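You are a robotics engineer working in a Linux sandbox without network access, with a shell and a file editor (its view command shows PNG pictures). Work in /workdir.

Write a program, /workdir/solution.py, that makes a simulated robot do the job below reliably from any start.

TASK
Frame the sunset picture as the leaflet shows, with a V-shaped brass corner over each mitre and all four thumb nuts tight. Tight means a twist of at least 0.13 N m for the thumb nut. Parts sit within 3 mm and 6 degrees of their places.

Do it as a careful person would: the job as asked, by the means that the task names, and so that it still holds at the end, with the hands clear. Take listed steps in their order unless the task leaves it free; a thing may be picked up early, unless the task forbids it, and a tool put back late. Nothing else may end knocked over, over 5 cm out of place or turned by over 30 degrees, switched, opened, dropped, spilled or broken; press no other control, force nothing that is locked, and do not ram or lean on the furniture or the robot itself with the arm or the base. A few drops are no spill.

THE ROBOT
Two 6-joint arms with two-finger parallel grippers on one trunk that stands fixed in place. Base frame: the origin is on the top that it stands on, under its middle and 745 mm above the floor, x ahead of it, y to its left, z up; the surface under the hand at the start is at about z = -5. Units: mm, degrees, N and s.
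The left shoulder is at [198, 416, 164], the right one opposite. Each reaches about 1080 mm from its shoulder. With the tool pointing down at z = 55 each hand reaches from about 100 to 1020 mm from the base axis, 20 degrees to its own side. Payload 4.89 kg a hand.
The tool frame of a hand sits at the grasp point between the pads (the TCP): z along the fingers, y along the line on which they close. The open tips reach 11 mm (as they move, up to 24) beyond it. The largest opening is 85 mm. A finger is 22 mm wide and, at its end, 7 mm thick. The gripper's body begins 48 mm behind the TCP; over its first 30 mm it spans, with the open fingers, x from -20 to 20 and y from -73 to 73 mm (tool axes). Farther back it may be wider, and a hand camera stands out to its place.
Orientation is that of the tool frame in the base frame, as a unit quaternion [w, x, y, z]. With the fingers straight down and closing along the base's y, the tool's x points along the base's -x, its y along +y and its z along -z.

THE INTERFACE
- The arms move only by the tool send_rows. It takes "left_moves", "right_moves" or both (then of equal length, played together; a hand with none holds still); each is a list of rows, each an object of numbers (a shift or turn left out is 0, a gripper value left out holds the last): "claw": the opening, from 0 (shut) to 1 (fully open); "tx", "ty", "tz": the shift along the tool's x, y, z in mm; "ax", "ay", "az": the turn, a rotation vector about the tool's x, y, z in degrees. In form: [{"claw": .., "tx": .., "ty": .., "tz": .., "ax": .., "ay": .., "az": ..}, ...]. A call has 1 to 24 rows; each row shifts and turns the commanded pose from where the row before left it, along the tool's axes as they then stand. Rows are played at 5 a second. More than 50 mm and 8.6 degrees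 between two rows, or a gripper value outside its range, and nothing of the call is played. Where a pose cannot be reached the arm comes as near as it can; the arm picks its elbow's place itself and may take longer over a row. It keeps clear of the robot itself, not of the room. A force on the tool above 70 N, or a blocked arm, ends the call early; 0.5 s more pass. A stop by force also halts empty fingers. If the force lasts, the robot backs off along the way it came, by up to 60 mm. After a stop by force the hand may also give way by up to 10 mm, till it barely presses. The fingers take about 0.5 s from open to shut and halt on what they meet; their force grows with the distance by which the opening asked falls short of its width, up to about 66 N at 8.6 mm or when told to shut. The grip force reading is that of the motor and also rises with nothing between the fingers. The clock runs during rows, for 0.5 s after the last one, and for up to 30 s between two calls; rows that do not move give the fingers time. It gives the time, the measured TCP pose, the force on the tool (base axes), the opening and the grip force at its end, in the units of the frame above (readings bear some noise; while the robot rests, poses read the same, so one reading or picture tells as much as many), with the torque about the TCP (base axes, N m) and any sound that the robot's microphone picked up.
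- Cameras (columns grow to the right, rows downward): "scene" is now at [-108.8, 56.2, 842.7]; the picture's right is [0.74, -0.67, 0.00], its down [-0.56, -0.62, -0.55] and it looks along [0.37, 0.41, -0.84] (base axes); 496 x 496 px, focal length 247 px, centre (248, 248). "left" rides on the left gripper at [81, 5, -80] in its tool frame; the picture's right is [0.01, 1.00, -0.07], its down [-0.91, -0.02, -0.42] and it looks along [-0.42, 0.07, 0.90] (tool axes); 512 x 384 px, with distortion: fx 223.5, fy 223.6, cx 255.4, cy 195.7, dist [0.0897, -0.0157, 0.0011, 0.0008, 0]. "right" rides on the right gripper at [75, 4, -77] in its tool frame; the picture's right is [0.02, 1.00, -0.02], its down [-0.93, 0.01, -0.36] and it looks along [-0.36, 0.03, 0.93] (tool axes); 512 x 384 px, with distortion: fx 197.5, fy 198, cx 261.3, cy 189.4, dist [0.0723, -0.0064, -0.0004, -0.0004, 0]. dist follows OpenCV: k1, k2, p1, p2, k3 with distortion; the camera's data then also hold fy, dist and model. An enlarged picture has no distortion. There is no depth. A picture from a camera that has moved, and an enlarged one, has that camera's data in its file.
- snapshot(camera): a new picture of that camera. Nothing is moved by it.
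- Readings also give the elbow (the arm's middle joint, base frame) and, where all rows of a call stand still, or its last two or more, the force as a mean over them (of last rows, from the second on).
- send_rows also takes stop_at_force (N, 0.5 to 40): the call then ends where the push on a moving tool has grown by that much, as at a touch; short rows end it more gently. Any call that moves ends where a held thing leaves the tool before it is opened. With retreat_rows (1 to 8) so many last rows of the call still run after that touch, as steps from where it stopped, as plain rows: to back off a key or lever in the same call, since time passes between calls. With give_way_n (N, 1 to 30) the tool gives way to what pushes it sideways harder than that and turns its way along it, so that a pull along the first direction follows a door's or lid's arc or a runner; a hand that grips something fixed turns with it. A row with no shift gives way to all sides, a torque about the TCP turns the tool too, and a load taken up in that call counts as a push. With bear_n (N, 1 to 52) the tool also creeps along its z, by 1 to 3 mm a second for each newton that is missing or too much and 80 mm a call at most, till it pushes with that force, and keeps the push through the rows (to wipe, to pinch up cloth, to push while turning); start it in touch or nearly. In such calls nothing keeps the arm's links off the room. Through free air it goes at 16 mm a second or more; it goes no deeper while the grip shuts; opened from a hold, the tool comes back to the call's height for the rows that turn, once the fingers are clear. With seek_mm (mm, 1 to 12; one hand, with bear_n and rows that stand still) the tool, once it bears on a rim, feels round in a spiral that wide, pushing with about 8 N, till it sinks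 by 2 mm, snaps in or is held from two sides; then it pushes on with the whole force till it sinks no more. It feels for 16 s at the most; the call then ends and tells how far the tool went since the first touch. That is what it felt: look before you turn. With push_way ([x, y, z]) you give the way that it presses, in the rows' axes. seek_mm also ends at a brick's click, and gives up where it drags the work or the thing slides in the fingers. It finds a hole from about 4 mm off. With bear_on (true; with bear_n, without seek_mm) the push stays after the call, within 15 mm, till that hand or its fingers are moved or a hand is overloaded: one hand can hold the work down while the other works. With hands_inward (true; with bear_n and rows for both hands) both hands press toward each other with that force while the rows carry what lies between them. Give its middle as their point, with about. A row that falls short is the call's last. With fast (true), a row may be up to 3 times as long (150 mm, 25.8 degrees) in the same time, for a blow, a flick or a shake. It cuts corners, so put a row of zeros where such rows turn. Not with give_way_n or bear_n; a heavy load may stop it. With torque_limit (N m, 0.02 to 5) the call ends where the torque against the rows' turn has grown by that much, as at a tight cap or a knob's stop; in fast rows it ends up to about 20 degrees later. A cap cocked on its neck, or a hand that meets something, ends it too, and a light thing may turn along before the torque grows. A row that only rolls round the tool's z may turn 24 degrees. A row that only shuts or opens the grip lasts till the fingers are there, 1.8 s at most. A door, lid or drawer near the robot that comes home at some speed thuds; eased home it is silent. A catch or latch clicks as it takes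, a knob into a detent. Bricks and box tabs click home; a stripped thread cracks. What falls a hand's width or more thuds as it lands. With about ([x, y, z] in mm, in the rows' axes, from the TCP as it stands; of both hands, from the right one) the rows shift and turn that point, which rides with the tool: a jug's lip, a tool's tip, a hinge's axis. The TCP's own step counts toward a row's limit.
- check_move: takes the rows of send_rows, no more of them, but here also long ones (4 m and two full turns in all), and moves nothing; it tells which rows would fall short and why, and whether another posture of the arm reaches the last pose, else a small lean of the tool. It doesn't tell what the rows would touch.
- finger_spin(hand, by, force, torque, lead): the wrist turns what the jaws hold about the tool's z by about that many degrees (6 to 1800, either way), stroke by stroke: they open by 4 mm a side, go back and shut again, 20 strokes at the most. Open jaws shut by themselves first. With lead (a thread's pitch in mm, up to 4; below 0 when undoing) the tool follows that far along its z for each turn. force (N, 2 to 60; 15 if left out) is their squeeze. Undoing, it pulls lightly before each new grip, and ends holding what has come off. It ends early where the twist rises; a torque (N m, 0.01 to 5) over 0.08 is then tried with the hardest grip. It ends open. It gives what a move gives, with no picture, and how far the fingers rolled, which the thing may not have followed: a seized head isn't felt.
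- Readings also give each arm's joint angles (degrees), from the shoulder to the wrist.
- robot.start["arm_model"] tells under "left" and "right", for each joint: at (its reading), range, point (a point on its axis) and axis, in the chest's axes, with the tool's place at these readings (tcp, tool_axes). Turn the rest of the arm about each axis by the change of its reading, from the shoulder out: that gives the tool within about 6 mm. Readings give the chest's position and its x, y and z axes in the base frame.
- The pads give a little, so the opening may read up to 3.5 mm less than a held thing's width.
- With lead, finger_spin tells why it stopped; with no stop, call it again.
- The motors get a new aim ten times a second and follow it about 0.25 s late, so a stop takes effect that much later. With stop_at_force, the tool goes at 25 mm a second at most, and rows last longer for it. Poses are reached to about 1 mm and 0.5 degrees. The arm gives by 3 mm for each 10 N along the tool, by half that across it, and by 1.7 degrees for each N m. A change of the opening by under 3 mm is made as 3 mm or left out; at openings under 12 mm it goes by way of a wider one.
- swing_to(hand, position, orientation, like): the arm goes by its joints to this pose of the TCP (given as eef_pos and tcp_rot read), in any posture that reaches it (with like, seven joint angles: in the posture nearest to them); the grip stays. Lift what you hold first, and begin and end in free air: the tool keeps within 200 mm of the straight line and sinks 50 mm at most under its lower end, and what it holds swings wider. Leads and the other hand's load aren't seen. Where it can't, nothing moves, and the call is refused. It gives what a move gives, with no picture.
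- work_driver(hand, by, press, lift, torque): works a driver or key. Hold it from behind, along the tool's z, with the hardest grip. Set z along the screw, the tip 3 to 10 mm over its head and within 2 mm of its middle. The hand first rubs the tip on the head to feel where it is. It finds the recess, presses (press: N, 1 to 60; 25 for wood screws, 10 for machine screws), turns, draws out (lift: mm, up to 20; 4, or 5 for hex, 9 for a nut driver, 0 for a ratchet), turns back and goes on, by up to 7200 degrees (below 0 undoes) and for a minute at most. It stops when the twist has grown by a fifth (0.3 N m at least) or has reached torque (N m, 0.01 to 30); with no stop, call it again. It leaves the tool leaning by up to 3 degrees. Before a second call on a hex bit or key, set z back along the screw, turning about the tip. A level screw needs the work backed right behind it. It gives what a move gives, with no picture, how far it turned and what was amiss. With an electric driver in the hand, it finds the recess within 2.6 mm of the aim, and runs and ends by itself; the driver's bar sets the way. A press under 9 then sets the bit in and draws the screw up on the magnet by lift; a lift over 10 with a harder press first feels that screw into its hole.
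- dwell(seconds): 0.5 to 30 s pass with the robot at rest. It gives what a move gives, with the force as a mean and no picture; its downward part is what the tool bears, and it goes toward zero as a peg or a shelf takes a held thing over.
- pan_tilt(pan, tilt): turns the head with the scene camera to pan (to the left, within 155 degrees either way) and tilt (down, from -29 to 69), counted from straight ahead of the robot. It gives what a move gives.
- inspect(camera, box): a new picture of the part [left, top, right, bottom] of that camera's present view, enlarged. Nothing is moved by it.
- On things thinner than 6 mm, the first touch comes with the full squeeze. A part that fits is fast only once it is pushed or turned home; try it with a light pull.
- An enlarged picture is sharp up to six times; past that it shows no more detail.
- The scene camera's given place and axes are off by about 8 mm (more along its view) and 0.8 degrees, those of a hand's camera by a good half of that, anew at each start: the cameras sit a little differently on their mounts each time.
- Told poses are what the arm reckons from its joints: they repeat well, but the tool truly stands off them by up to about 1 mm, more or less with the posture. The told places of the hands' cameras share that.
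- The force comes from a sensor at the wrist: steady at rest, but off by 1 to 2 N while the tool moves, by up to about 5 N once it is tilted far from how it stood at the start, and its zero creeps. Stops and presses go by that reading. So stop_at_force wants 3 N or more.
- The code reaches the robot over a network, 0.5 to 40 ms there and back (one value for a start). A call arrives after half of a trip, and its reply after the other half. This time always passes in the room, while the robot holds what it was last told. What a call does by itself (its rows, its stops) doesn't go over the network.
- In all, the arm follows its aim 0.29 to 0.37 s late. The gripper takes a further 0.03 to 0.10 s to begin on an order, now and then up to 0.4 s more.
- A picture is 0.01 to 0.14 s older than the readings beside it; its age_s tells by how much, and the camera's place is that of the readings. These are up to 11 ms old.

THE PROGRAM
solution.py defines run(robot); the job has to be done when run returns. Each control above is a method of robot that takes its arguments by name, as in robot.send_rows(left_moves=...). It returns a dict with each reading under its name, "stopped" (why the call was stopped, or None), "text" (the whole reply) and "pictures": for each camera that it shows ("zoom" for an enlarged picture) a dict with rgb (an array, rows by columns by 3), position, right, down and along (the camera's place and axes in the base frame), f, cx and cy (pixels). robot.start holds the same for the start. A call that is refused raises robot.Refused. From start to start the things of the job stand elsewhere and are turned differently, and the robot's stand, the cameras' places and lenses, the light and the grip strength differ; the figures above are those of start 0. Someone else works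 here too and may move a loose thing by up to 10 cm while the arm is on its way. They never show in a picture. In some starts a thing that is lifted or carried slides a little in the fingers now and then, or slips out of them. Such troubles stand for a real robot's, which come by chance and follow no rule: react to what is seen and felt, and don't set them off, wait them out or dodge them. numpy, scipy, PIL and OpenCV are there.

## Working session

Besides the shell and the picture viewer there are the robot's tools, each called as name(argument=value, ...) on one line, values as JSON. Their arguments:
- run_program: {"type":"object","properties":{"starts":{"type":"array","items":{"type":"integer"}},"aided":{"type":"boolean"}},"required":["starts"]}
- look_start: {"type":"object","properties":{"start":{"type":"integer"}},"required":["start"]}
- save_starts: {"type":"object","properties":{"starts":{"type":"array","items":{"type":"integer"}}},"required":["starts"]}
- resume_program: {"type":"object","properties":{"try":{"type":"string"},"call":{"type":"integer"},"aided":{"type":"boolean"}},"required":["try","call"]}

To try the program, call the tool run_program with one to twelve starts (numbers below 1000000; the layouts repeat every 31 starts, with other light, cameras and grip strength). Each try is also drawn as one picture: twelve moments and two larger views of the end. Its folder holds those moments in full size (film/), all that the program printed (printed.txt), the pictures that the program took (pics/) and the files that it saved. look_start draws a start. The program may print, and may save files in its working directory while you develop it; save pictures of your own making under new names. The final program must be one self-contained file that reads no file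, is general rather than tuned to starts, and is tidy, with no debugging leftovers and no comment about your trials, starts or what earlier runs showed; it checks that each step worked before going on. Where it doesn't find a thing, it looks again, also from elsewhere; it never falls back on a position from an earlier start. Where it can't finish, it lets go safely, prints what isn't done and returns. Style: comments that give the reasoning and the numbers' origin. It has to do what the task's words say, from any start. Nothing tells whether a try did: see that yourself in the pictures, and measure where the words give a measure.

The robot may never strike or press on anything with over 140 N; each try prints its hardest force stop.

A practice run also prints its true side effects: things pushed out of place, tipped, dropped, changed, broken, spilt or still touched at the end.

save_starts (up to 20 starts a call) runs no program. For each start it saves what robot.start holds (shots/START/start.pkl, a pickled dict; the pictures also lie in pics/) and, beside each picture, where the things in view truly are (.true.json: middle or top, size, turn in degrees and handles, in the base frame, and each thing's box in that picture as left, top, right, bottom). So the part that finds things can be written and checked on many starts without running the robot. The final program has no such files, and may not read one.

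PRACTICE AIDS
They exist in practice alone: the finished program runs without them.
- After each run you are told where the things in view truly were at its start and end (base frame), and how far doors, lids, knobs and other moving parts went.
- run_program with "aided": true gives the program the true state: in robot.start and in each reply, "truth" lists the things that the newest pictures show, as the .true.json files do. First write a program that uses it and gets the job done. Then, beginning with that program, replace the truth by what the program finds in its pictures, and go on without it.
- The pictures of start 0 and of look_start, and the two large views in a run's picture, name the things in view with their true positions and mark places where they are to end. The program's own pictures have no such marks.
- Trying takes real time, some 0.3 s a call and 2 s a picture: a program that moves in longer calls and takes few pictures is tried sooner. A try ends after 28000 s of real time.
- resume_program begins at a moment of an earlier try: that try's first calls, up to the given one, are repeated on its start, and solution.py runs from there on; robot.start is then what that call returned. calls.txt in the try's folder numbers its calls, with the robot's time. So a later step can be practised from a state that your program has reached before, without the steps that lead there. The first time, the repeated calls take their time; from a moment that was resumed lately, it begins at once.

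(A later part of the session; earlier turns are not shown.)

```bash
cd /workdir && cat src/j_nuts.py src/k_fallen.py
```

```text
# ---------------------------------------------------------------------------------------------------------------------
# Tightening the nuts

# Single readings of the twist scatter by 0.03 N m, so means count: the more readings, the nearer their mean may be to the
# 0.13 asked. From about 0.2 on, weak fingers slip or the whole frame turns.
TIGHT = ((2, 0.32), (4, 0.24), (8, 0.19), (12, 0.17))


def over_stud(cell, place):
    """The tool on a stud's axis. With the tips 3.5 mm over the brass, the pads cover the nut on its whole way down."""
    return shift(*place[:3, 3]) @ shift(z=3.5 + tip_reach(2 * NUT_RADIUS * cell.scale)) @ DOWN


def stroke_range(cell, arm, tool, room=3):
    """The widest range of the last joint in which the hand can turn about the tool's axis, or None if that is small."""
    joints = arm.chain.solve(lying(*tool[:3, 3], cell.heading(arm, tool[:3, 3])) @ DOWN)
    if joints is None or 3 * arm.chain.slack(joints) < room:
        return None
    runs = [[]]
    for angle in range(-165, 166, 15):
        joints[5] = arm.chain.roll_sign * angle
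        if cell.clearance(arm, joints, parked=True) > room + 5:
            runs[-1].append(angle)
        else:
            runs.append([])
    run = max(runs, key=len)
    return (run[0], run[-1]) if len(run) > 7 else None


def twist(arm, width, room, force):
    """Turns on with about this grip force, 2 degrees at a time. True once the nut is tight, False if it runs freely."""
    zeros, twists = [], []
    for _ in range(4):
        arm.play([arm.aim])
        zeros.append(arm.torque[2])
    for squeeze in (2.5, 5.5, 9):  # no harder than need be: hard pads chatter on the knurl, which shakes the frame along
        arm.grip(width - squeeze)
        if arm.reading('grip_force') > force:
            break
    for _ in range(int(room / 2)):
        arm.play([arm.aim @ turn('z', 2)] * 2)
        twists.append(arm.torque[2] - np.mean(zeros))
        if any(len(twists) >= count and np.mean(twists[-count:]) > enough for count, enough in TIGHT):
            log('twists', squeeze, arm.reading('grip_force'), np.array(twists))
            return True
        if len(twists) >= 16 and np.mean(twists[-8:]) < 0.04:
            break
    log('twists', squeeze, arm.reading('grip_force'), np.array(twists))
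    return False


def tighten(cell, nut):
    """Runs a nut down in strokes with a light grip, and then tightens it. It has about 8 turns to go."""
    width, tool = grip_width(nut), over_stud(cell, nut.pose)
    ranges = [(arm, stroke_range(cell, arm, tool)) for arm in cell.arms]
    arm, span = next((pair for pair in ranges if pair[1]), (None, None))
    if arm is None:
        raise Trouble('neither hand can turn this nut')
    cell.change_to(arm)
    joints = arm.chain.solve(lying(*tool[:3, 3], cell.heading(arm, tool[:3, 3])) @ DOWN)
    joints[5] = arm.chain.roll_sign * np.clip(arm.chain.roll_sign * arm.joints[5], *span)
    tool = arm.chain.forward(joints)
    cell.travel(arm, shift(z=30) @ tool, opening=width + 10)
    if arm.lower(tool, step=4) and arm.pose[2, 3] > tool[2, 3] + 2:
        raise Trouble('the fingers met something beside the nut')
    turned, force = 0, 33
    while turned < 12 * 360 and not nut.done:
        arm.roll(span[0], advance=round(arm.aim[2, 3] - tool[2, 3], 1))
        arm.grip(width - 2.5)
        if abs(arm.opening - width) > 1.7:
            raise cell.forget(nut, 'has left its stud')
        stiff = arm.roll(span[1], advance=1.2, torque_limit=0.08)  # the advance presses the nut into its thread
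        turned += arm.chain.roll_sign * arm.joints[5] - span[0]
        log('stroke', round(turned), stiff, arm.opening, arm.force, arm.torque[2])
        arm.grip(width + 8)
        if stiff:
            arm.roll(span[0], advance=round(arm.aim[2, 3] - tool[2, 3], 1))
            nut.done, force = twist(arm, width, min(span[1] - span[0], 80), force), force + 8
            turned += arm.chain.roll_sign * arm.joints[5] - span[0]
            arm.grip(width + 8)
    arm.rise(45)
    if not nut.done:
        raise Trouble('the nut does not get tight')


def slide_frame(cell):
    """Slides the frame by one of its rails, if a stud stands so close to a base that no hand can turn a nut on it."""
    studs = [turns[0] for turns in cell.free_seats('nut')] + [nut.seat for nut in cell.seated('nut') if not nut.done]

    @functools.lru_cache(maxsize=None)
    def workable(x, y, z, room):
        return any(stroke_range(cell, arm, over_stud(cell, shift(x, y, z)), room) for arm in cell.arms)

    def all_workable(pose, room, grid):
        return all(workable(*np.round((pose @ stud)[:2, 3] / grid) * grid, round((pose @ stud)[2, 3]), room) for stud in studs)

    pictures = find_panel_again(cell, cell.working)  # it may have turned along with the last nut
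    if all_workable(cell.panel.pose, 6, 1):
        return
    start = cell.panel.pose
    mat = Map(pictures, [likeness(tones_of(cell, picture), MAT) for picture in pictures], *search_area(cell, 0, start[:3, 3]), 4)
    things = mat.points[(mat.values < 0.5) & (cell.panel.distance(mat.points, axes=2) > 15)]
    moves = []
    for x, y, yaw in itertools.product(range(-140, 141, 10), range(-140, 141, 10), range(-24, 25, 8)):
        moves.append((np.hypot(x, y) + abs(yaw), start @ lying(x, y, 0, yaw)))
    plans = []
    for cost, goal in sorted(moves, key=lambda move: move[0]):
        if plans and cost > -best_first(plans)[0][0]:
            break
        if all_workable(goal, 14, 5):
            swept = np.min([Part('panel', between(start, goal, share), cell.scale).distance(things, axes=2)
                            for share in (0.25, 0.5, 0.75, 1)], axis=0)
            for arm, rail in itertools.product(cell.arms, cell.seated(*RAIL_HALF)):
                for grip, extra in grips_of(rail, 0)[:2]:
                    if cell.ease(arm, [pose @ rail.seat @ grip for pose in (shift(z=40) @ start, start, goal)]) > 8:
                        extra += 20 * (arm is not cell.working) + 2 * (rail.kind == 'short rail')
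                        plans.append((-cost - extra - 4 * np.sum(swept < 10), arm, rail, grip, goal))
    if not plans:
        raise Trouble('there is no place for the frame at which all its nuts can be turned')
    _, arm, rail, grip, goal = best_first(plans)[0]
    log('slide', best_first(plans)[0][0], arm.name, rail.kind, six_of(inverse(start) @ goal))
    cell.change_to(arm)
    hold, width = rail.seat @ grip, grip_width(rail)
    cell.travel(arm, shift(z=25) @ start @ hold, opening=width + 10)
    if arm.lower(start @ hold) and arm.pose[2, 3] > (start @ hold)[2, 3] + 2.5:
        raise Trouble('the fingers met something beside the rail')
    arm.grip(0)
    hold, count = inverse(start) @ arm.aim, int(max(apart(start, goal)[0] / 4, apart(start, goal)[1] / 2)) + 1
    arm.play([between(start, goal, (i + 1) / count) @ hold for i in range(count)], stop_at_force=25)
    log('slid', arm.force, arm.torque)
    cell.set_panel(lying(*(arm.pose @ inverse(hold))[:2, 3], start[2, 3], yaw_of(arm.pose @ inverse(hold))))
    arm.grip(width + 8)
    arm.rise(40)
    find_panel_again(cell, arm)
    if not all_workable(cell.panel.pose, 6, 1):
        raise Trouble('the frame did not slide far enough')


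def screw_on(cell):
    slide_frame(cell)
    if all(nut.done for nut in cell.seated('nut')):
        put_flat(cell, 'nut')
    tighten(cell, cell.seated('nut')[-1])


# ---------------------------------------------------------------------------------------------------------------------
# Parts that have fallen, or lie where they cannot be taken, are brought to a clear place and turned right side up.

LEANING, ON_SIDE, OVERTURNED, ON_BACK = 49, 90, 180, 270  # rolls about x; a rail leans on its lip or lies on its back
LEANING_WIDTH = 33.7  # of the rail's 26 x 22 mm section at that roll
NUT_LEANS = (50, -30)  # of the tool, before and after it turns a nut; any farther, the camera would touch the mat


def upright_tool(frame, height, opening):
    """The tool pointing down a frame's z axis, with its tips at this height."""
    return frame @ shift(z=height + tip_reach(opening)) @ DOWN


def nut_tool(height, lean):
    """The tool's pose for turning a nut of this height. The pads take it with their lower corner, to clear the mat."""
    return upright_tool(lying(0, 0, height / 2, -90) @ turn('y', lean) @ shift(x=-4), -3, 2 * NUT_RADIUS)


def clear_spot(cell, arm, part, grip):
    """A bare place on the mat for a part, with room for the leaning hand that may have to turn it over there."""
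    half = part.boxes[..., :2].max((0, 1)) - part.boxes[..., :2].mean((0, 1)) + (20, 35)
    needed, tools = ground_grid(np.eye(4), *(np.arange(-h, h, 5) for h in half)).reshape(-1, 3), [grip]
    if part.kind in RAIL_HALF:
        needed = np.r_[needed, ground_grid(np.eye(4), np.arange(-30, 31, 5), np.arange(-160, -40, 5)).reshape(-1, 3)]
        tools += [upright_tool(shift(z=20) @ turn('x', 60), 0, 0)]
    elif part.kind == 'nut':
        tools += [nut_tool(NUT_HEIGHT, lean) for lean in NUT_LEANS]
    pictures = cell.view(arm, part.centre, 420) + cell.view(arm, apply(cell.leaflet, [*KIT[:2], 0]), 420)
    mat = Map(pictures, [likeness(tones_of(cell, picture), MAT) for picture in pictures], *search_area(cell, 0, None), 5)
    mat.values[part.distance(mat.points, axes=2) < 8] = 0.8
    for other in {cell.panel, *cell.parts} - {part}:
        mat.values[other.distance(mat.points, axes=2) < 8] = -3
    mat.values -= np.float32(np.linalg.norm(mat.points - cell.panel.centre, axis=2) / 2e4)  # best near the frame
    spots = [spot for yaw in range(0, 360, 15) for spot in mat.slide(needed, NOTHING, [yaw], 0.7)[:12]]
    for mark, spot in best_first(spots):
        if (cell.ease(arm, [spot @ tool for tool in tools]) > 12
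                and min(hand_room(cell, part, spot @ tool, 30, cell.table) for tool in tools) > 5):
            log('spot', P(spot), mark)
            return spot
    raise Trouble(f'there is no clear place for the {part.kind}')


def rough_grips(cell, part):
    """(mark, arm, grip, opening) for a part whose pose is only roughly known: wide, and down to what it lies on. A
    leaning rail is 8 mm wider than a standing one, and may be seen 7 mm off."""
    places, spare, grips = [np.eye(4)], (18, 10), []
    if part.kind in RAIL_HALF:
        places, spare = [shift(x * RAIL_HALF[part.kind], 0, -14 * part.scale) for x in (0, -0.4, 0.4)], (28, 16)
    for arm, lean, place in itertools.product(cell.arms, (0, 15, 30), places):
        for grip, _ in grips_of(part, lean):
            tool = part.pose @ place @ grip
            ease = cell.ease(arm, [tool, shift(z=60) @ tool])
            cost = max(12 - ease, 0) + lean / 3 + abs((place @ grip)[0, 3]) / 10 + 2 * (arm is not cell.working)
            for more in spare if ease > 0 else ():
                room = hand_room(cell, part, tool, grip_width(part) + more, part.pose[2, 3])
                grips.append((min(room, 4) + (more - spare[0] - cost) / 10, arm, place @ grip, grip_width(part) + more))
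    return best_first(grips)


def drag(cell, part, way):
    """Draws a part along, pressing on its top: the pads grip better than the mat does. False if it is out of reach."""
    top = apply(part.pose, np.r_[part.boxes[0].mean(0)[:2], part.boxes[0, 1, 2]])
    start = lying(*top + way / 8, np.degrees(np.arctan2(way[1], way[0])))
    arm, tools = fingertips(cell, [start, shift(*way) @ start], (90, 270))
    if tools:
        log('shove', way)
        cell.travel(arm, shift(z=40) @ tools[0], opening=0)
        arm.lower(shift(z=-25) @ tools[0], force=3)
        arm.play([shift(*share * way - [0, 0, 1]) @ arm.aim for share in np.linspace(0, 1, 9)], stop_at_force=20)
        arm.rise(45)
        part.pose = shift(*way) @ part.pose
    return bool(tools)


def clear_of_base(cell):
    """Draws the panel away from a base that overhangs its edge, since a rail could not be lowered there."""
    spoke = nearest_spoke(cell, apply(cell.panel.pose, cell.panel.outline.points))
    if np.linalg.norm(spoke) < BULGE + 15 and cell.attempt < 3:
        drag(cell, cell.panel, np.r_[30 * unit(spoke), 0])
        find_panel_again(cell, cell.working)


def shove(cell, part):
    """Draws a part away from what keeps the fingers off it."""
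    def room(way):
        points = apply(shift(*way) @ part.pose, part.hull()[part.hull()[:, 2] > 0])
        return np.min([other.distance(points) for other in (cell.panel, *cell.parts) if other is not part], 0).clip(None, 25).mean()

    ways = [apply(turn('z', angle + 10 * cell.attempt), [30, 0, 0]) for angle in range(0, 360, 30)]
    if not any(drag(cell, part, way) for way in sorted(ways, key=lambda way: -room(way / 3) - room(way))):
        raise cell.forget(part, 'is out of reach')


def straddle(cell, arm, tool, opening, width, deeper):
    """Lowers the fingers on either side of a part, so much deeper than this pose unless they touch what it lies on. They
    then back off by what they will advance in shutting."""
    cell.travel(arm, shift(z=50) @ tool, opening)
    if arm.lower(shift(z=-deeper) @ tool, force=3, step=4):
        arm.line(shift(z=0.7 + tip_reach(width) - tip_reach(opening)) @ arm.aim)


def set_down(cell, arm, part, pose):
    """Lowers the held part through this pose till it touches, and draws the opened fingers off it."""
    cell.travel(arm, shift(z=25) @ pose @ arm.hold)
    arm.lower(shift(z=-80) @ arm.aim, force=3)
    arm.held, part.pose = None, lying(*pose[:2, 3], cell.table, yaw_of(pose))
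    cell.parts.insert(0, part)
    arm.grip(max(arm.opening + 4, 13))
    arm.grip(arm.opening + 4)
    arm.line(arm.aim @ shift(z=-30), 5)
    arm.rise(40)


def fetch(cell, part):
    """Brings a part to a clear place on the mat, or first draws it clear of what is in the fingers' way."""
    grips = rough_grips(cell, part)
    log('fetch', part.kind, grips and grips[0][0])
    if not grips or grips[0][0] < (-3, -0.5)[cell.attempt % 2] or part.kind in BAR:  # a tight grip is tried every other time
        return shove(cell, part)
    _, arm, grip, opening = grips[0]
    spot = clear_spot(cell, arm, part, grip)
    straddle(cell, arm, part.pose @ grip, opening, grip_width(part), 22)  # its height is known to about 17 mm
    arm.grip(0)
    log('straddle', part.kind, arm.opening / part.scale, apply(arm.pose, [0, 0, tip_reach(arm.opening)])[2] - cell.table)
    if not 11.5 * part.scale < arm.opening < 1.4 * grip_width(part):  # a rail's foot will do, but not a bar of a rest
        if apply(arm.pose, [0, 0, tip_reach(arm.opening)])[2] < cell.table + 10:
            raise cell.forget(part, 'was not between the fingers')
        let_go(cell, arm)  # they have landed on something beside it
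        return shove(cell, part)
    lowest = lying(*part.pose[:2, 3], cell.table, yaw_of(part.pose))  # it is carried as if it had reached to the table
    take_up(cell, arm, part, arm.opening, lowest)
    cell.spot = spot
    set_down(cell, arm, part, spot)


def solids_of(part):
    """Convex bodies (their corner points) that make up a nut, or a rail's foot and top."""
    if part.kind == 'nut':
        rings = ((0, NUT_RADIUS - 0.4), DOME[::-1], (NUT_HEIGHT - 0.3, 3))
        return [part.scale * np.concatenate([circle(0, 0, z, radius, count=20).points for z, radius in rings])]
    return [part.scale * np.array([(end * (RAIL_HALF[part.kind] - RAIL_OUT + y), y, z)
                                   for end in (-1, 1) for y in (inner, RAIL_OUT) for z in (low, RAIL_HEIGHT)])
            for inner, low in ((RAIL_OUT - RAIL_FOOT, 0), (-RAIL_IN, RAIL_HEIGHT - RAIL_LIP))]


def resting(part, roll):
    """The pose of a part that is rolled about its x axis, from the point of the table under its middle."""
    _, y, z = apply(turn('x', roll), np.concatenate(solids_of(part))).T
    return shift(0, -(y.min() + y.max()) / 2, -z.min()) @ turn('x', roll)


def how_it_lies(cell, arm, part):
    """(roll, place) at which a part best covers its shape in pictures: from two sides for a rail, from above for a nut.

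    The ends of a nut on its side look alike, so it is taken to lie as a turn on the clear place leaves it. If it was
    the other way round, it gets right side up in three turns instead of one."""
    pictures, nut, solids = [], part.kind == 'nut', solids_of(part)
    sides = [[(yaw, 40), (yaw + 180, -10), (yaw, 28), (yaw + 180, 2)] for yaw in yaw_of(part.pose) + np.array([90, -90])]
    for directions in [None] if nut else sides:
        seen = cell.view(arm, part.centre, 220, directions) or cell.view(arm, part.centre, 220)
        pictures += [cell.enlarge(arm, picture, part.bodies(), 20) for picture in seen]
    tones = [tones_of(cell, picture) for picture in pictures]
    images = [picture.clear * (brassiness(tone) - 0.5 if nut else 0.5 - likeness(tone, MAT))
              for tone, picture in zip(tones, pictures)]

    def cover(pose):
        masks = [np.zeros(image.shape, np.uint8) for image in images]
        for (picture, mask), solid in itertools.product(zip(pictures, masks), solids):
            cv2.fillConvexPoly(mask, cv2.convexHull(np.int32(8 * picture.project(apply(pose, solid))[0])), 1, shift=3)
        return sum(image[mask > 0].sum() for image, mask in zip(images, masks))

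    fits = []
    for roll, yaw in ([(0, 0), (OVERTURNED, 0), (ON_SIDE, -45), (ON_SIDE, 45)] if nut
                      else itertools.product((0, LEANING, OVERTURNED, ON_BACK), (0, 180))):
        place, rest = lying(*part.centre[:2], cell.table, yaw_of(cell.spot if nut else part.pose) + yaw), resting(part, roll)
        for step in np.kron([[3], [1], [0.3]], np.diag([1, 1, 0, 0, 0, 4 if nut else 0.5])[[1, 0, 5]]):
            poses = [place @ motion(k * step) for k in range(-3, 4)]
            mark, place = best_first((cover(pose @ rest), pose) for pose in poses)[0]
        fits.append((mark, roll, place))
    log('lies', [(roll, round(yaw_of(place)), round(float(mark))) for mark, roll, place in best_first(fits)[:3]])
    _, roll, place = best_first(fits)[0]
    if nut and roll != ON_SIDE:
        part.pose = place = lying(*place[:3, 3], yaw_of(cell.spot))
        roll = OVERTURNED * any(shows_bore(picture, part) for picture in pictures)
    return roll, place


def turning_moves(cell, part, roll):
    """The width by which a part at this roll is taken, and the ways (tool from its place, its new pose) to turn it on."""
    s = part.scale
    if part.kind == 'nut':  # nearly a quarter turn; it tips the rest of the way
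        tool = nut_tool((2 * NUT_RADIUS if roll == ON_SIDE else NUT_HEIGHT) * s, NUT_LEANS[0])
        return 2 * NUT_RADIUS * s, [(tool, cell.spot @ resting(part, roll + NUT_LEANS[1] - NUT_LEANS[0]))]
    if roll == LEANING:
        # Held by its two outermost edges and turned upright, it has a finger 9 mm under its foot. So it is stood on the
        # pane, its middle 11 mm from a free edge and the finger outside the panel. It stands from -2 to 7 degrees.
        seats = [turns[0] for kind in RAIL_HALF for turns in cell.free_seats(kind)]
        return LEANING_WIDTH * s, [
            (upright_tool(lying(end * 52 * s, 0, 0, flip), 1, LEANING_WIDTH * s),
             cell.panel.pose @ seat @ lying(0, -14 * s, (RAIL_HEIGHT - RAIL_LIP) * s, 90 * end) @ turn('x', 2))
            for seat in seats for end in (-1, 1) for flip in (0, 180)]
    # Held by the flange that stands up, it is set on its edge, 7 degrees past its balance, and falls on from there.
    aside, width, tipped = (7, RAIL_LIP, 329) if roll == ON_BACK else (-7, RAIL_FOOT, 236)
    return width * s, [(upright_tool(lying(0, aside * s, 0, flip), 16 * s, width), cell.spot @ resting(part, tipped))
                       for flip in (0, 180)]


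def set_right(cell, part):
    """True if a part lies right side up on the clear place. If not, it is brought one step nearer to that."""
    if cell.spot is None or np.linalg.norm((part.pose - cell.spot)[:2, 3]) > 50:
        fetch(cell, part)
        return False
    if part.kind == 'corner':  # its two faces are alike
        return True
    roll, place = how_it_lies(cell, cell.working, part)
    part.pose = place @ resting(part, 0)
    if not roll:
        return True
    if roll == LEANING:
        find_panel_again(cell, cell.working)
    (width, moves), options = turning_moves(cell, part, roll), []
    for arm, (tool, pose) in itertools.product(cell.arms, moves):
        grip = inverse(resting(part, roll)) @ tool
        ease = min(min(cell.ease(arm, [end, shift(z=50) @ end], apply(inverse(grip), part.hull())),
                       4 * hand_room(cell, part, end, width + 8, cell.table)) for end in (place @ tool, pose @ grip))
        options.append((min(ease, 12), arm, tool, grip, pose))
    ease, arm, tool, grip, pose = best_first(options)[0]
    log('turn', roll, arm.name, ease)
    if ease > 0:
        cell.change_to(arm)
        straddle(cell, arm, place @ tool, width + 12, width, 4 * (roll == LEANING))
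        take_up(cell, arm, part, width, place @ resting(part, roll))
        set_down(cell, arm, part, pose)
    else:
        fetch(cell, part)
    return False
```

```bash
cd /workdir && cat src/d_parts.py src/f_find.py
```

```text
# ---------------------------------------------------------------------------------------------------------------------
# The parts. Sizes were measured from calibrated close-ups, for a 200 x 150 picture; a kit is these times one scale.

PANEL = (119.0, 94.0, 13.0)  # half length, half width, thickness
SHEET = (100.0, 75.0)  # half length and half width of picture, spacer, mount and pane; the pins leave 0.5 mm round them
THICKNESS = {'picture': 3.0, 'spacer': 5.0, 'mount': 3.0, 'pane': 3.0}
LEVEL = {'picture': 0.0, 'spacer': 3.0, 'mount': 8.0, 'pane': 11.0}  # of each sheet's underside over the panel
RACK = (50.0, 39.5, 26.0)  # half length, half width and height of the rack in which picture and pane stand
SLOT_GAP, SLOT_FLOOR = 45.0, 6.0  # between its two slots, and the height of their bottom
BAR = {'spacer': 12.0, 'mount': 23.0}  # from the outer edge to the window
STUD = (103.0, 78.0, 35.5)  # place and height of a threaded stud; a pin stands 32 mm from it along either side
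PIN_GAP, PIN_HEIGHT = 32.0, 27.0  # the pins taper from 5 to 2 mm at the top, so they catch what is within 1.7 mm
RAIL_HALF = {'long rail': 118.5, 'short rail': 93.5}
RAIL_OUT, RAIL_IN = 16.0, 10.0  # from the holes' line to the outer and the inner edge
RAIL_HEIGHT, RAIL_LIP, RAIL_FOOT = 22.0, 8.0, 12.0  # its section is an L: the thickness of its lip and of its foot
LEG_HALF, LEG_END, BRASS = 8.75, 43.75, 4.0  # a corner's leg: half its width, knee hole to its end, thickness
NUT_RADIUS, NUT_HEIGHT, DOME = 9.4, 13.5, (8.6, 11.0)  # the dome: its rim's radius and height
ORDER = ('picture', 'spacer', 'mount', 'pane', 'long rail', 'short rail', 'corner', 'nut')
UPRIGHT = ('picture', 'pane')  # these stand in the rack
LEAFLET_SLOPE = 54.0  # degrees from the level; it is 400 to 440 mm wide and up to 280 high


@functools.lru_cache(maxsize=None)
def shape_of(kind):
    """A part's outline and the boxes (low and high corner) that hold it, in its own frame.

    That frame lies in the underside: in the middle for the sheets and a nut, between the holes of a rail (y outward),
    in the knee hole of a corner (legs along -x and -y). The panel's lies in its top."""
    if kind == 'panel':
        a, b, thickness = PANEL
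        studs = [((x - 3, y - 3, 0), (x + 3, y + 3, STUD[2])) for x, y in rectangle(*STUD[:2])]
        pins = [((x - 3, y - 3, 0), (x + 3, y + 3, PIN_HEIGHT))
                for x, y in rectangle(STUD[0] - PIN_GAP, STUD[1]) + rectangle(STUD[0], STUD[1] - PIN_GAP)]
        return polygon(rectangle(a, b), 0, thickness), [((-a, -b, -thickness), (a, b, 0)), *studs, *pins]
    if kind == 'rack':
        a, b, top = RACK
        return polygon(rectangle(a, b), top, top), [((-a, -b, 0), (a, b, top))]
    if kind in THICKNESS:
        (a, b), top = SHEET, THICKNESS[kind]
        outline = polygon(rectangle(a, b), top, top)
        if kind not in BAR:
            return outline, [((-a, -b, 0), (a, b, top))]
        c, d = a - BAR[kind], b - BAR[kind]
        return (outline + polygon(rectangle(c, d)[::-1], top, top),
                [((-a, -b, 0), (a, -d, top)), ((-a, d, 0), (a, b, top)),
                 ((-a, -b, 0), (-c, b, top)), ((c, -b, 0), (a, b, top))])
    if kind in RAIL_HALF:
        half, inner = RAIL_HALF[kind], RAIL_HALF[kind] - RAIL_OUT - RAIL_IN
        corners = [(half, RAIL_OUT), (-half, RAIL_OUT), (-inner, -RAIL_IN), (inner, -RAIL_IN)]
        outline = polygon(corners, RAIL_HEIGHT, RAIL_LIP, 2.0)
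        notch = half + 0.5 - RAIL_OUT  # where the stud passes through the mitre
        outline = outline[np.hypot(np.abs(outline.points[:, 0]) - notch, outline.points[:, 1]) > 5]
        for side in (-1, 1):
            outline += circle(side * (notch - PIN_GAP), 0, RAIL_HEIGHT, 2.7, hole=True)
        return outline, [((-inner - 6, -RAIL_IN, 0), (inner + 6, RAIL_OUT, RAIL_HEIGHT)),
                         ((-half, 3, 0), (half, RAIL_OUT, RAIL_HEIGHT))]
    if kind == 'corner':
        w, e = LEG_HALF, LEG_END
        outline = polygon([(w, w), (-e, w), (-e, -w), (-w, -w), (-w, -e), (w, -e)], BRASS, BRASS, 1.5)
        for x, y in ((0, 0), (-PIN_GAP, 0), (0, -PIN_GAP)):
            outline += circle(x, y, BRASS, 3.25, hole=True)
        return outline, [((-e, -w, 0), (w, w, BRASS)), ((-w, -e, 0), (w, w, BRASS))]
    r = NUT_RADIUS
    rim = circle(0, 0, DOME[1], DOME[0], count=48, wall=DOME[1])
    rim.wall += (r - DOME[0]) * rim.outward
    return rim.solid(), [((-r, -r, 0), (r, r, NUT_HEIGHT))]


def fallen_outlines(kind):
    """How else a fallen part may look from above: a rail on its outer side or tipped onto its lip, a nut on its side."""
    if kind in RAIL_HALF:
        half, inner = RAIL_HALF[kind], RAIL_HALF[kind] - RAIL_OUT - RAIL_IN
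        return [polygon([(half, 14), (-half, 14), (-half, -8), (half, -8)], 14, 14),
                polygon([(half, 20), (-half, 20), (-half, 3), (-inner, -14), (inner, -14), (half, 3)], 12, 12)]
    return [polygon(rectangle(NUT_HEIGHT / 2, NUT_RADIUS), NUT_RADIUS, NUT_RADIUS, 1.5)] * (kind == 'nut')


class Part:
    def __init__(self, kind, pose, scale):
        self.kind, self.pose, self.scale = kind, pose, scale
        self.seat = None  # its pose on the panel, once it is there
        self.done = False  # of a sheet that was felt to lie flat, or a nut that is tight
        self.nominal, self.nominal_boxes = shape_of(kind)

    @property
    def outline(self):
        return self.nominal.scaled(self.scale)

    @property
    def boxes(self):
        return np.array(self.nominal_boxes, float) * self.scale

    @property
    def centre(self):
        return apply(self.pose, self.boxes.mean((0, 1)))

    @property
    def stands(self):
        return tilt_of(self.pose) > 60

    def bodies(self):
        return [apply(self.pose, box_corners(*box)) for box in self.boxes]

    def hull(self):
        """Points all over the part, in its own frame, no more than 40 mm apart."""
        grids = [[np.linspace(a, b, 2 + int((b - a) / 40)) for a, b in zip(*box)] for box in self.boxes]
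        return np.concatenate([np.array(list(itertools.product(*grid))) for grid in grids])

    def distance(self, points, axes=3):
        """How far points are from the part; with two axes, as seen from above."""
        local = apply(inverse(self.pose), points)[..., :axes]
        return np.min([box_distance(local, *box) for box in self.boxes[..., :axes]], axis=0)


def box_distance(points, low, high):
    beyond = np.maximum(low - points, points - high)
    return np.linalg.norm(np.maximum(beyond, 0), axis=-1) + np.minimum(beyond.max(-1), 0)


def seats_of(kind, scale):
    """The places for a kind of part on the panel. Each entry lists the turns in which the part fits there."""
    if kind in THICKNESS:
        return [[lying(0, 0, LEVEL[kind] * scale, yaw) for yaw in (0, 180)]]
    if kind in RAIL_HALF:
        yaws, out = ((0, 180), STUD[1]) if kind == 'long rail' else ((90, 270), STUD[0])
        return [[turn('z', yaw) @ shift(y=out * scale)] for yaw in yaws]
    studs = zip(rectangle(STUD[0] * scale, STUD[1] * scale), (180, 270, 0, 90))
    if kind == 'corner':
        return [[lying(x, y, RAIL_HEIGHT * scale, yaw)] for (x, y), yaw in studs]
    return [[lying(x, y, (RAIL_HEIGHT + BRASS) * scale, yaw) for yaw in range(0, 360, 45)] for (x, y), _ in studs]


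# ---------------------------------------------------------------------------------------------------------------------
# Finding things. Pictures are laid on a level plane at the height of a thing's top, and its shape is slid over that.

def best_first(items):
    return sorted(items, key=lambda item: -item[0])


def sample(picture, image, points):
    """An image's values at points (a two-dimensional array of them), and where these are in view."""
    pixels, depth = picture.project(points)
    seen = (pixels >= 0).all(-1) & (pixels <= picture.size - 1).all(-1) & (depth > 20)
    return picture.colours(pixels, image), seen & (picture.colours(pixels, picture.clear) > 0)


def ground_grid(frame, xs, ys):
    """Points of a grid in a frame's x-y plane: rows go along y, columns along x."""
    return apply(frame, np.stack([*np.meshgrid(xs, ys), np.zeros((len(ys), len(xs)))], -1))


class Map:
    """Per-picture images merged on a level grid. Near and steep views count most; what no picture shows is zero.

    With `around` (mm) each value is taken against its surroundings and kept within 1, so that faint shapes count too."""

    def __init__(self, pictures, images, frame, half, step, around=None):
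        self.frame, self.step = frame, step
        self.xs, self.ys = (np.arange(-h, h + 0.1, step) for h in half)
        self.points = ground_grid(frame, self.xs, self.ys)
        total = weights = np.zeros(self.points.shape[:2])
        for picture, image in zip(pictures, images):
            values, seen = sample(picture, image, self.points)
            if around:
                mean, share = (cv2.GaussianBlur(np.float32(a), (0, 0), around / step) for a in (values * seen, seen))
                values = np.clip(values - mean / np.maximum(share, 1e-3), -1, 1)
            ray = picture.place - self.points
            weight = seen * (1000 * ray[..., 2] / np.sum(ray * ray, -1)) ** 4
            total, weights = total + weight * values, weights + weight
        self.seen = weights > 0
        self.values = np.float32(total / np.maximum(weights, 1e-12))

    def at(self, points):
        cells = np.float32((apply(inverse(self.frame), points)[None, :, :2] - [self.xs[0], self.ys[0]]) / self.step)
        return cv2.remap(self.values, cells[..., 0], cells[..., 1], cv2.INTER_LINEAR)[0]

    def slide(self, plus, minus, yaws, least):
        """(score, pose) of the best places for a pattern: the mean under its `plus` less that under its `minus` points."""
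        size = int(np.linalg.norm(np.r_[plus, minus][:, :2], axis=1).max() / self.step) + 2
        best, turns = np.full(self.values.shape, -np.inf, np.float32), np.zeros(self.values.shape)
        for yaw in yaws:
            kernel = np.zeros((2 * size + 1,) * 2, np.float32)
            for points, sign in ((plus, 1), (minus, -1)):
                columns, rows = (np.round(apply(turn('z', yaw), points)[:, :2] / self.step).astype(int) + size).T
                np.add.at(kernel, (rows, columns), sign / max(len(points), 1))
            scores = cv2.filter2D(self.values, -1, kernel, borderType=cv2.BORDER_CONSTANT)
            turns[scores > best] = yaw
            best = np.maximum(best, scores)
        rows, columns = np.nonzero((best == maximum_filter(best, 1 + 2 * int(8 / self.step))) & (best > least))
        return best_first((float(best[row, column]), self.frame @ lying(self.xs[column], self.ys[row], 0, turns[row, column]))
                          for row, column in zip(rows, columns))


def best_supported(pictures, outline, poses):
    """(support, pose) for the one of these poses at which the pictures' edges run best along an outline; 1 is perfect.

    The edges are grouped by the way they face, and the weakest group counts extra: a rail's short ends then tell as much
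    as its long sides do, and the end of a bar does not pass for a nut."""
    points = np.array([apply(pose, outline.points) for pose in poses])
    ahead = np.array([apply(pose, outline.points + outline.along) for pose in poses])
    total = weights = np.zeros(points.shape[:2])
    for picture in pictures:
        grain, seen = sample(picture, picture.grain, points)
        step = picture.project(ahead)[0] - picture.project(points)[0]
        (x, y), weight = np.moveaxis(unit(step), -1, 0), seen * np.sum(step * step, -1)
        total, weights = total + weight * (grain[..., 0] * (y * y - x * x) - 2 * grain[..., 1] * x * y), weights + weight
    support = total / (weights + 0.005)
    facing = [outline.outward @ way > 0.7 for way in np.r_[np.eye(3), -np.eye(3)]]
    groups = [support[:, group].mean(1) for group in facing if group.any()]
    marks = (2 * np.mean(groups, 0) + np.min(groups, 0)) / 3
    return max(marks.max(), 0), poses[marks.argmax()]


def climb(pictures, outline, pose, steps, count):
    """(support, pose) after searching along each of these steps (shifts and turns) in turn, `count` times either way."""
    for step in steps:
        support, pose = best_supported(pictures, outline, [pose @ motion(k * step) for k in range(-count, count + 1)])
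    return support, pose


# The leaflet tells where the wall is and which way the kit is laid out.

def leaflet_places(cell, pictures):
    """(mark, pose) of what may be the leaflet: its foot is a step from mat to white paper, with drawings behind it."""
    lights = [cv2.blur(np.log(picture.rgb.min(2) + 10), (2, 2)) for picture in pictures]  # white is bright in all colours
    along = np.arange(-190, 191, 5.0)
    foot = np.c_[0 * along, along, 0 * along]
    beyond = np.r_[foot[:12] - [0, 100, 0], foot[-12:] + [0, 100, 0]]  # the mat's own edge would go on there
    places = []
    for picture, light in zip(pictures, lights):
        ground = Map([picture], [light], shift(650, 250, cell.table), (450, 900), 5)
        seen = cv2.erode(np.uint8(ground.seen), np.ones((5, 5)))
        ground.values = seen * np.clip((np.roll(ground.values, -1, 1) - np.roll(ground.values, 1, 1)) / 0.2, -1, 1)
        places += ground.slide(foot, np.r_[beyond, foot - [25, 0, 0]], np.arange(-50, 51, 2.0), 0.25)[:12]
    # The bottom row shows the finished frame twice, dark on white, 104 mm to either side of the middle.
    board = ground_grid(np.eye(4), np.arange(-27.5, 85, 5.0), np.arange(-300, 301, 5.0))
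    up, aside = board[..., 0], board[..., 1]
    board = np.where(up[..., None] > 0, apply(turn('y', -LEAFLET_SLOPE), board), board)
    drawn = (np.abs(np.abs(aside) - 104) < 45) & (np.abs(up - 45) < 28)
    pattern = np.where(up < 0, 0.5, 1.0 - drawn)
    marks = []
    for _, pose in places:
        samples = [sample(picture, light, apply(pose, board)) for picture, light in zip(pictures, lights)]
        for slip in range(-18, 19, 2):
            within, expected = np.roll(np.abs(aside) < 195, slip, 0), np.roll(pattern, slip, 0)
            agreement = area = 0
            for values, seen in samples:
                a, b = values[seen & within], expected[seen & within]
                if len(a) > 300 and b.std() > 0.2:
                    agreement += len(a) * np.mean((a - a.mean()) * (b - b.mean())) / (a.std() + 0.05) / b.std()
                    area += len(a)
            marks.append((agreement / max(area, within.sum()), pose @ shift(y=5.0 * slip)))
    return best_first(marks)


def fit_leaflet(pictures, pose):
    """The pose refined by the foot and the two sloping sides, half the width, and the share of the edges that show."""
    sides = polygon([(250, -210), (0, -210), (0, 210), (250, 210)], spacing=5)  # from outside: the print has edges too
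    sides = sides[sides.points[:, 0] < 249].moved(turn('y', -LEAFLET_SLOPE))

    def outline_at(numbers):
        return sides.scaled(numbers[3]).moved(pose @ lying(*numbers[:2], 0, numbers[2]))

    numbers, share = fit_edges(pictures, outline_at, [0, 0, 0, 1], [15, 30, 3, 0.05], (40, 25, 14, 8, 4), tolerance=4)
    return pose @ lying(*numbers[:2], 0, numbers[2]), 210 * numbers[3], share


# The parts are told by their colour against the mat's, because the white balance differs from picture to picture.

# A tone is lightness, warmth (red against blue) and green (against both), as logarithms. For each material: the ranges
# measured on it, widened, and the weights of the three by which it stands out from what it lies on.
TONES = {'board': (((-1.2, 0.5), (0.15, 0.9), (-0.14, 0.14)), (0, 14, 0)),
         'pine': (((-1.2, 0.6), (0.15, 1.5), (-0.14, 0.4)), (0, 14, 0)),
         'walnut': (((-1.3, 0.25), (0.1, 0.7), (-0.14, 0.02)), (0, 20, -20)),
         'brass': (((-1.2, 1.5), (0.5, 2.5), (0.09, 0.8)), (0, 0, 80)),
         'black': (((-1.6, -0.12), (-0.1, 0.2), (-0.08, 0.08)), (-16, 0, 0)),
         'cream': (((0.1, 1.0), (0.1, 0.4), (-0.05, 0.1)), (14, 0, 0)),
         'paper': (((0.15, 2.0), (-0.05, 0.45), (-0.08, 0.1)), (14, 0, 0)),
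         'glass': (((0.25, 2.0), (-0.1, 0.1), (-0.1, 0.1)), (10, 0, 0))}  # in a picture of the tint alone
GLARE = ((0.4, 2.0), (0.0, 2.5), (0.0, 0.8))  # brass turns white where it mirrors a lamp
MAT = ((-0.5, 0.3), (-0.15, 0.1), (-0.05, 0.05))
KIT = (-230.0, 60.0, 380.0, 680.0)  # the area that is searched, from the leaflet's foot: its middle and half sizes
# For each kind: its material, half the width of its face, the turns to try, and the height of its origin. Those that are
# easier to tell come first.
LOOKS = {'panel': ('board', 14, np.arange(0, 180, 3.0), PANEL[2]), 'rack': ('pine', 10, np.arange(0, 180, 4.0), 0),
         'mount': ('cream', 12, np.arange(0, 180, 3.0), 11), 'spacer': ('black', 6, np.arange(0, 180, 3.0), 11),
         'long rail': ('walnut', 13, np.arange(0, 360, 4.0), 0), 'short rail': ('walnut', 13, np.arange(0, 360, 4.0), 0),
         'corner': ('brass', 8, np.arange(0, 360, 8.0), 12), 'nut': ('brass', 7, np.arange(0, 180, 20.0), 0),
         'picture': ('paper', 8, np.arange(0, 180, 3.0), 0), 'pane': ('glass', 8, np.arange(0, 180, 3.0), 0)}


def tones_of(cell, picture):
    """Each pixel's tone less the mat's. The mat is the bluest of what lies before the leaflet and is not dark."""
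    light = np.log(picture.rgb + 6)
    tones = np.dstack([light.mean(2), light[..., 0] - light[..., 2], light[..., 1] - (light[..., 0] + light[..., 2]) / 2])
    values, seen = sample(picture, tones, ground_grid(cell.leaflet, np.arange(-420, -20, 6.0), np.arange(-450, 600, 6.0)))
    values = values[seen] if seen.sum() > 100 else tones.reshape(-1, 3)
    values = values[values[:, 0] >= np.percentile(values[:, 0], 70) - 0.6]
    return tones - np.median(values[values[:, 1] <= np.percentile(values[:, 1], 30)], axis=0)


def likeness(tones, ranges):
    """From 1 where a pixel's tone is within the ranges to 0 where it is well outside of them."""
    low, high = np.transpose(ranges)
    return np.float32(np.clip(1 - np.max(np.maximum(low - tones, tones - high) / [0.2, 0.1, 0.04], axis=2), 0, 1))


def brassiness(tones):
    return np.maximum(likeness(tones, TONES['brass'][0]), likeness(tones, GLARE))


def show_tint(cell, picture):
    """Makes it a grey picture of the pane's faint blue-green tint. Wood and card are green only in proportion to their
    warmth; the yellow sky is not, so it is masked."""
    sky = np.r_[np.array(SHEET) - BAR['mount'] - 12, THICKNESS['picture']] * cell.scale
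    picture.hidden.append(apply(cell.panel.pose, box_corners(-sky, sky)))
    tint = cv2.GaussianBlur(np.float32(tones_of(cell, picture) @ [0, -1.25, 10]), (0, 0), 1)
    picture.rgb = np.dstack([80 * np.exp(np.clip(tint, -0.5, 0.8))] * 3)
    return picture


def search_area(cell, height, near):
    if near is None:
        frame, half = cell.leaflet @ shift(*KIT[:2]), KIT[2:]
    else:
        frame, half = shift(*near[:2]), (280, 280)  # a part's own size and the 100 mm that someone may move it by
    frame[2, 3] = cell.table + height
    return frame, half


def look_alikes(cell, kind):
    """The bodies of known things that could pass for a stray part of this kind. The panel's margins pass for rails."""
    materials = LOOKS[kind][0], 'pine'
    things = [other for other in cell.loose(*LOOKS.keys() - {kind}) + cell.seated(*LOOKS) if LOOKS[other.kind][0] in materials]
    things += [Part(name, cell.panel.pose @ seat @ shift(z=-8), cell.scale)
               for name in RAIL_HALF if kind in RAIL_HALF for seat, in seats_of(name, cell.scale)]
    return [body for thing in things for body in thing.bodies()]


def candidates(cell, pictures, kind, near=None):
    """(mark, pose) of the places whose shape, colour and edges fit this kind of part; the mark goes up to 1. A part that
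    is astray may lie on the mat, on a rest or the panel, on the sheets, or on the pins or a rail."""
    material, width, yaws, under = LOOKS[kind]
    ranges, weights = TONES[material]
    tones = [tones_of(cell, picture) for picture in pictures]
    marked = [np.float32(tone @ weights) for tone in tones]
    alike = [likeness(tone, ranges) for tone in tones]
    if material == 'brass':
        marked = [mark + 12 * np.maximum(tone[..., 0] - GLARE[0][0], 0) for mark, tone in zip(marked, tones)]
        alike = [brassiness(tone) for tone in tones]
    looks, rough = [(shape_of(kind)[0], under, np.eye(4))], []
    if kind in cell.astray:
        looks = list(itertools.product([shape_of(kind)[0], *fallen_outlines(kind)], (0, 12, 27, 38), [np.eye(4)]))
        if kind in THICKNESS and near is not None:  # a sheet may slope from the studs down to the mat
            looks += [(shape_of(kind)[0], 22, turn('z', way) @ turn('x', 12) @ turn('z', -way)) for way in range(0, 360, 45)]
        alike = [like * np.float32(0.15 + 0.85 * picture.open_view(look_alikes(cell, kind), 1))
                 for like, picture in zip(alike, pictures)]
    for outline, under, slope in looks:
        outline = outline.scaled(cell.scale)
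        outline, edges = outline[outline.wall[:, 2] <= 0], outline[outline.wall[:, 2] < 0]
        top = edges.points[0, 2]
        frame, half = search_area(cell, under * cell.scale + top, near)
        shapes, colours = Map(pictures, marked, frame @ slope, half, 2, around=8), Map(pictures, alike, frame @ slope, half, 2)
        inner = np.concatenate([edges.points - depth * edges.outward for depth in (3, 6)])
        outer = np.concatenate([edges.points + out * edges.outward for out in (3, 6)])
        face = edges.points - width * edges.outward
        places = []
        for score, pose in shapes.slide(inner, outer, yaws, 0.4)[:300]:
            score *= colours.at(apply(pose, face)).mean() * (cell.leaflet_distance(pose[:3, 3]) > 0) / 2
            if under > 20 and cell.panel.distance(apply(pose, face), axes=2).min() > 0:  # little else is so high
                score *= 0.6
            if kind in RAIL_HALF:  # where the wood goes on beyond an end, it is a piece of something longer
                beyond = np.array([(RAIL_HALF[kind] * cell.scale + x, 6, 0) for x in range(-6, 30, 4)])
                score *= 1 - 0.7 * max(colours.at(apply(pose, beyond * [end, 1, 1])).min() for end in (-1, 1))
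            places.append((score, pose @ shift(z=-top), outline[::2]))
        rough += best_first(places)[:40]
    steps = np.diag([2, 1, 1, 1.5, 1.5, 0.7])[[4, 3, 5, 1, 0, 2, 4, 3, 1, 0] if kind in THICKNESS else [1, 5, 0, 1, 5, 0]]  # these may tip
    found = []
    for score, pose, outline in rough:
        support, pose = climb(pictures, outline, pose, steps, 4)
        found.append((score * support * trust(cell, kind, pose), pose))
    return best_first(found)


def trust(cell, kind, pose):
    """Halved each time that a closer look did not bear this place out."""
    kinds, reach = (RAIL_HALF, 35) if kind in RAIL_HALF else ([kind], 20)
    return 0.5 ** sum(name in kinds and np.linalg.norm(place - pose[:2, 3]) < reach for name, place in cell.mistaken)


def detect(cell, pictures, kind, near=None):
    """(mark, part) of the loose parts of this kind that the pictures show, the likeliest first. Two things cannot lie in
    one place, so a rail counts as long or as short, whichever fits it better; only a stray part may lie on another."""
    rivals = RAIL_HALF if kind in RAIL_HALF.keys() - cell.astray else [kind]
    known, most = [cell.panel, *cell.loose(*itertools.takewhile(lambda name: name not in rivals, LOOKS))], 0.2
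    if kind in cell.astray:
        known, most = cell.seated(kind), 0.5
    found = []
    marks = [(mark * (1 if name == kind or near is None else 0.75), pose, name)  # a close look expects its own kind
             for name in rivals for mark, pose in candidates(cell, pictures, name, near)]
    for mark, pose, name in best_first(marks):
        if mark < 0.06:
            break
        part = Part(name, pose, cell.scale)
        face = apply(pose, part.outline.points - 5 * part.outline.outward)
        if all(np.mean(other.distance(face, axes=2) < 2) < most for other in known):
            known.append(part)
            found += [(mark, part)] * (name == kind)
            log('   seen', name, P(pose), mark) if len(found) < 6 and name == kind else None
    return found


def picture_candidates(cell, pictures, near=None):
    """(mark, pose) of what may be the upright picture: a block of wood as long as the rack, with a sheet's edges above.

    The sheet hides a different part of the rack in each picture, so these are searched one by one."""
    s = cell.scale
    frame, half = search_area(cell, RACK[2] * s, near)

    def strip(xs, ys):
        return np.array([(side * x, y, 0) for x in xs for y in ys for side in (-1, 1)]) * s

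    wood = strip(range(2, 46, 4), (-4, 0, 4))
    bare = np.r_[strip(range(56, 80, 4), (-4, 0, 4)), strip(range(2, 46, 8), (-30,))]
    blocks = []
    for picture in pictures:
        warm = np.float32(np.clip(tones_of(cell, picture)[..., 1] / 0.3 - 0.5, 0, 1))
        blocks += Map([picture], [warm], frame, half, 3).slide(wood, bare, range(0, 360, 5), 0.5)[:50]
    outline = polygon(rectangle(*SHEET), THICKNESS['picture'] / 2, spacing=8).scaled(s)
    outline = outline[outline.points[:, 1] > (25 - SHEET[1]) * s]
    upright = shift(z=(SLOT_FLOOR - RACK[2] + SHEET[1]) * s) @ turn('x', 90)
    slots = [lying(x, y, 0, yaw) @ upright for x in range(-16, 17, 8) for y in range(-10, 65, 4) for yaw in (-3, 0, 3)]
    found = []
    for score, block in blocks:
        if cell.leaflet_distance(block[:3, 3]) > 20:
            pose = best_supported(pictures, outline, [block @ slot for slot in slots])[1]
            support, pose = climb(pictures, outline, pose, np.diag([5, 0, 0.3, 0, 0.2, 0])[::2], 9)  # it may stand off the middle
            local = inverse(cell.leaflet) @ pose  # the panel's edge, or a bar of the mount's rest, can look much the same
            likely = box_distance(local[:3, 3], *RACK_ZONE) < 0 and abs(local[0, 0]) > 0.9
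            found.append((score * support * trust(cell, 'picture', pose) * (1 if likely else 0.5), pose))
    return best_first(found)
```

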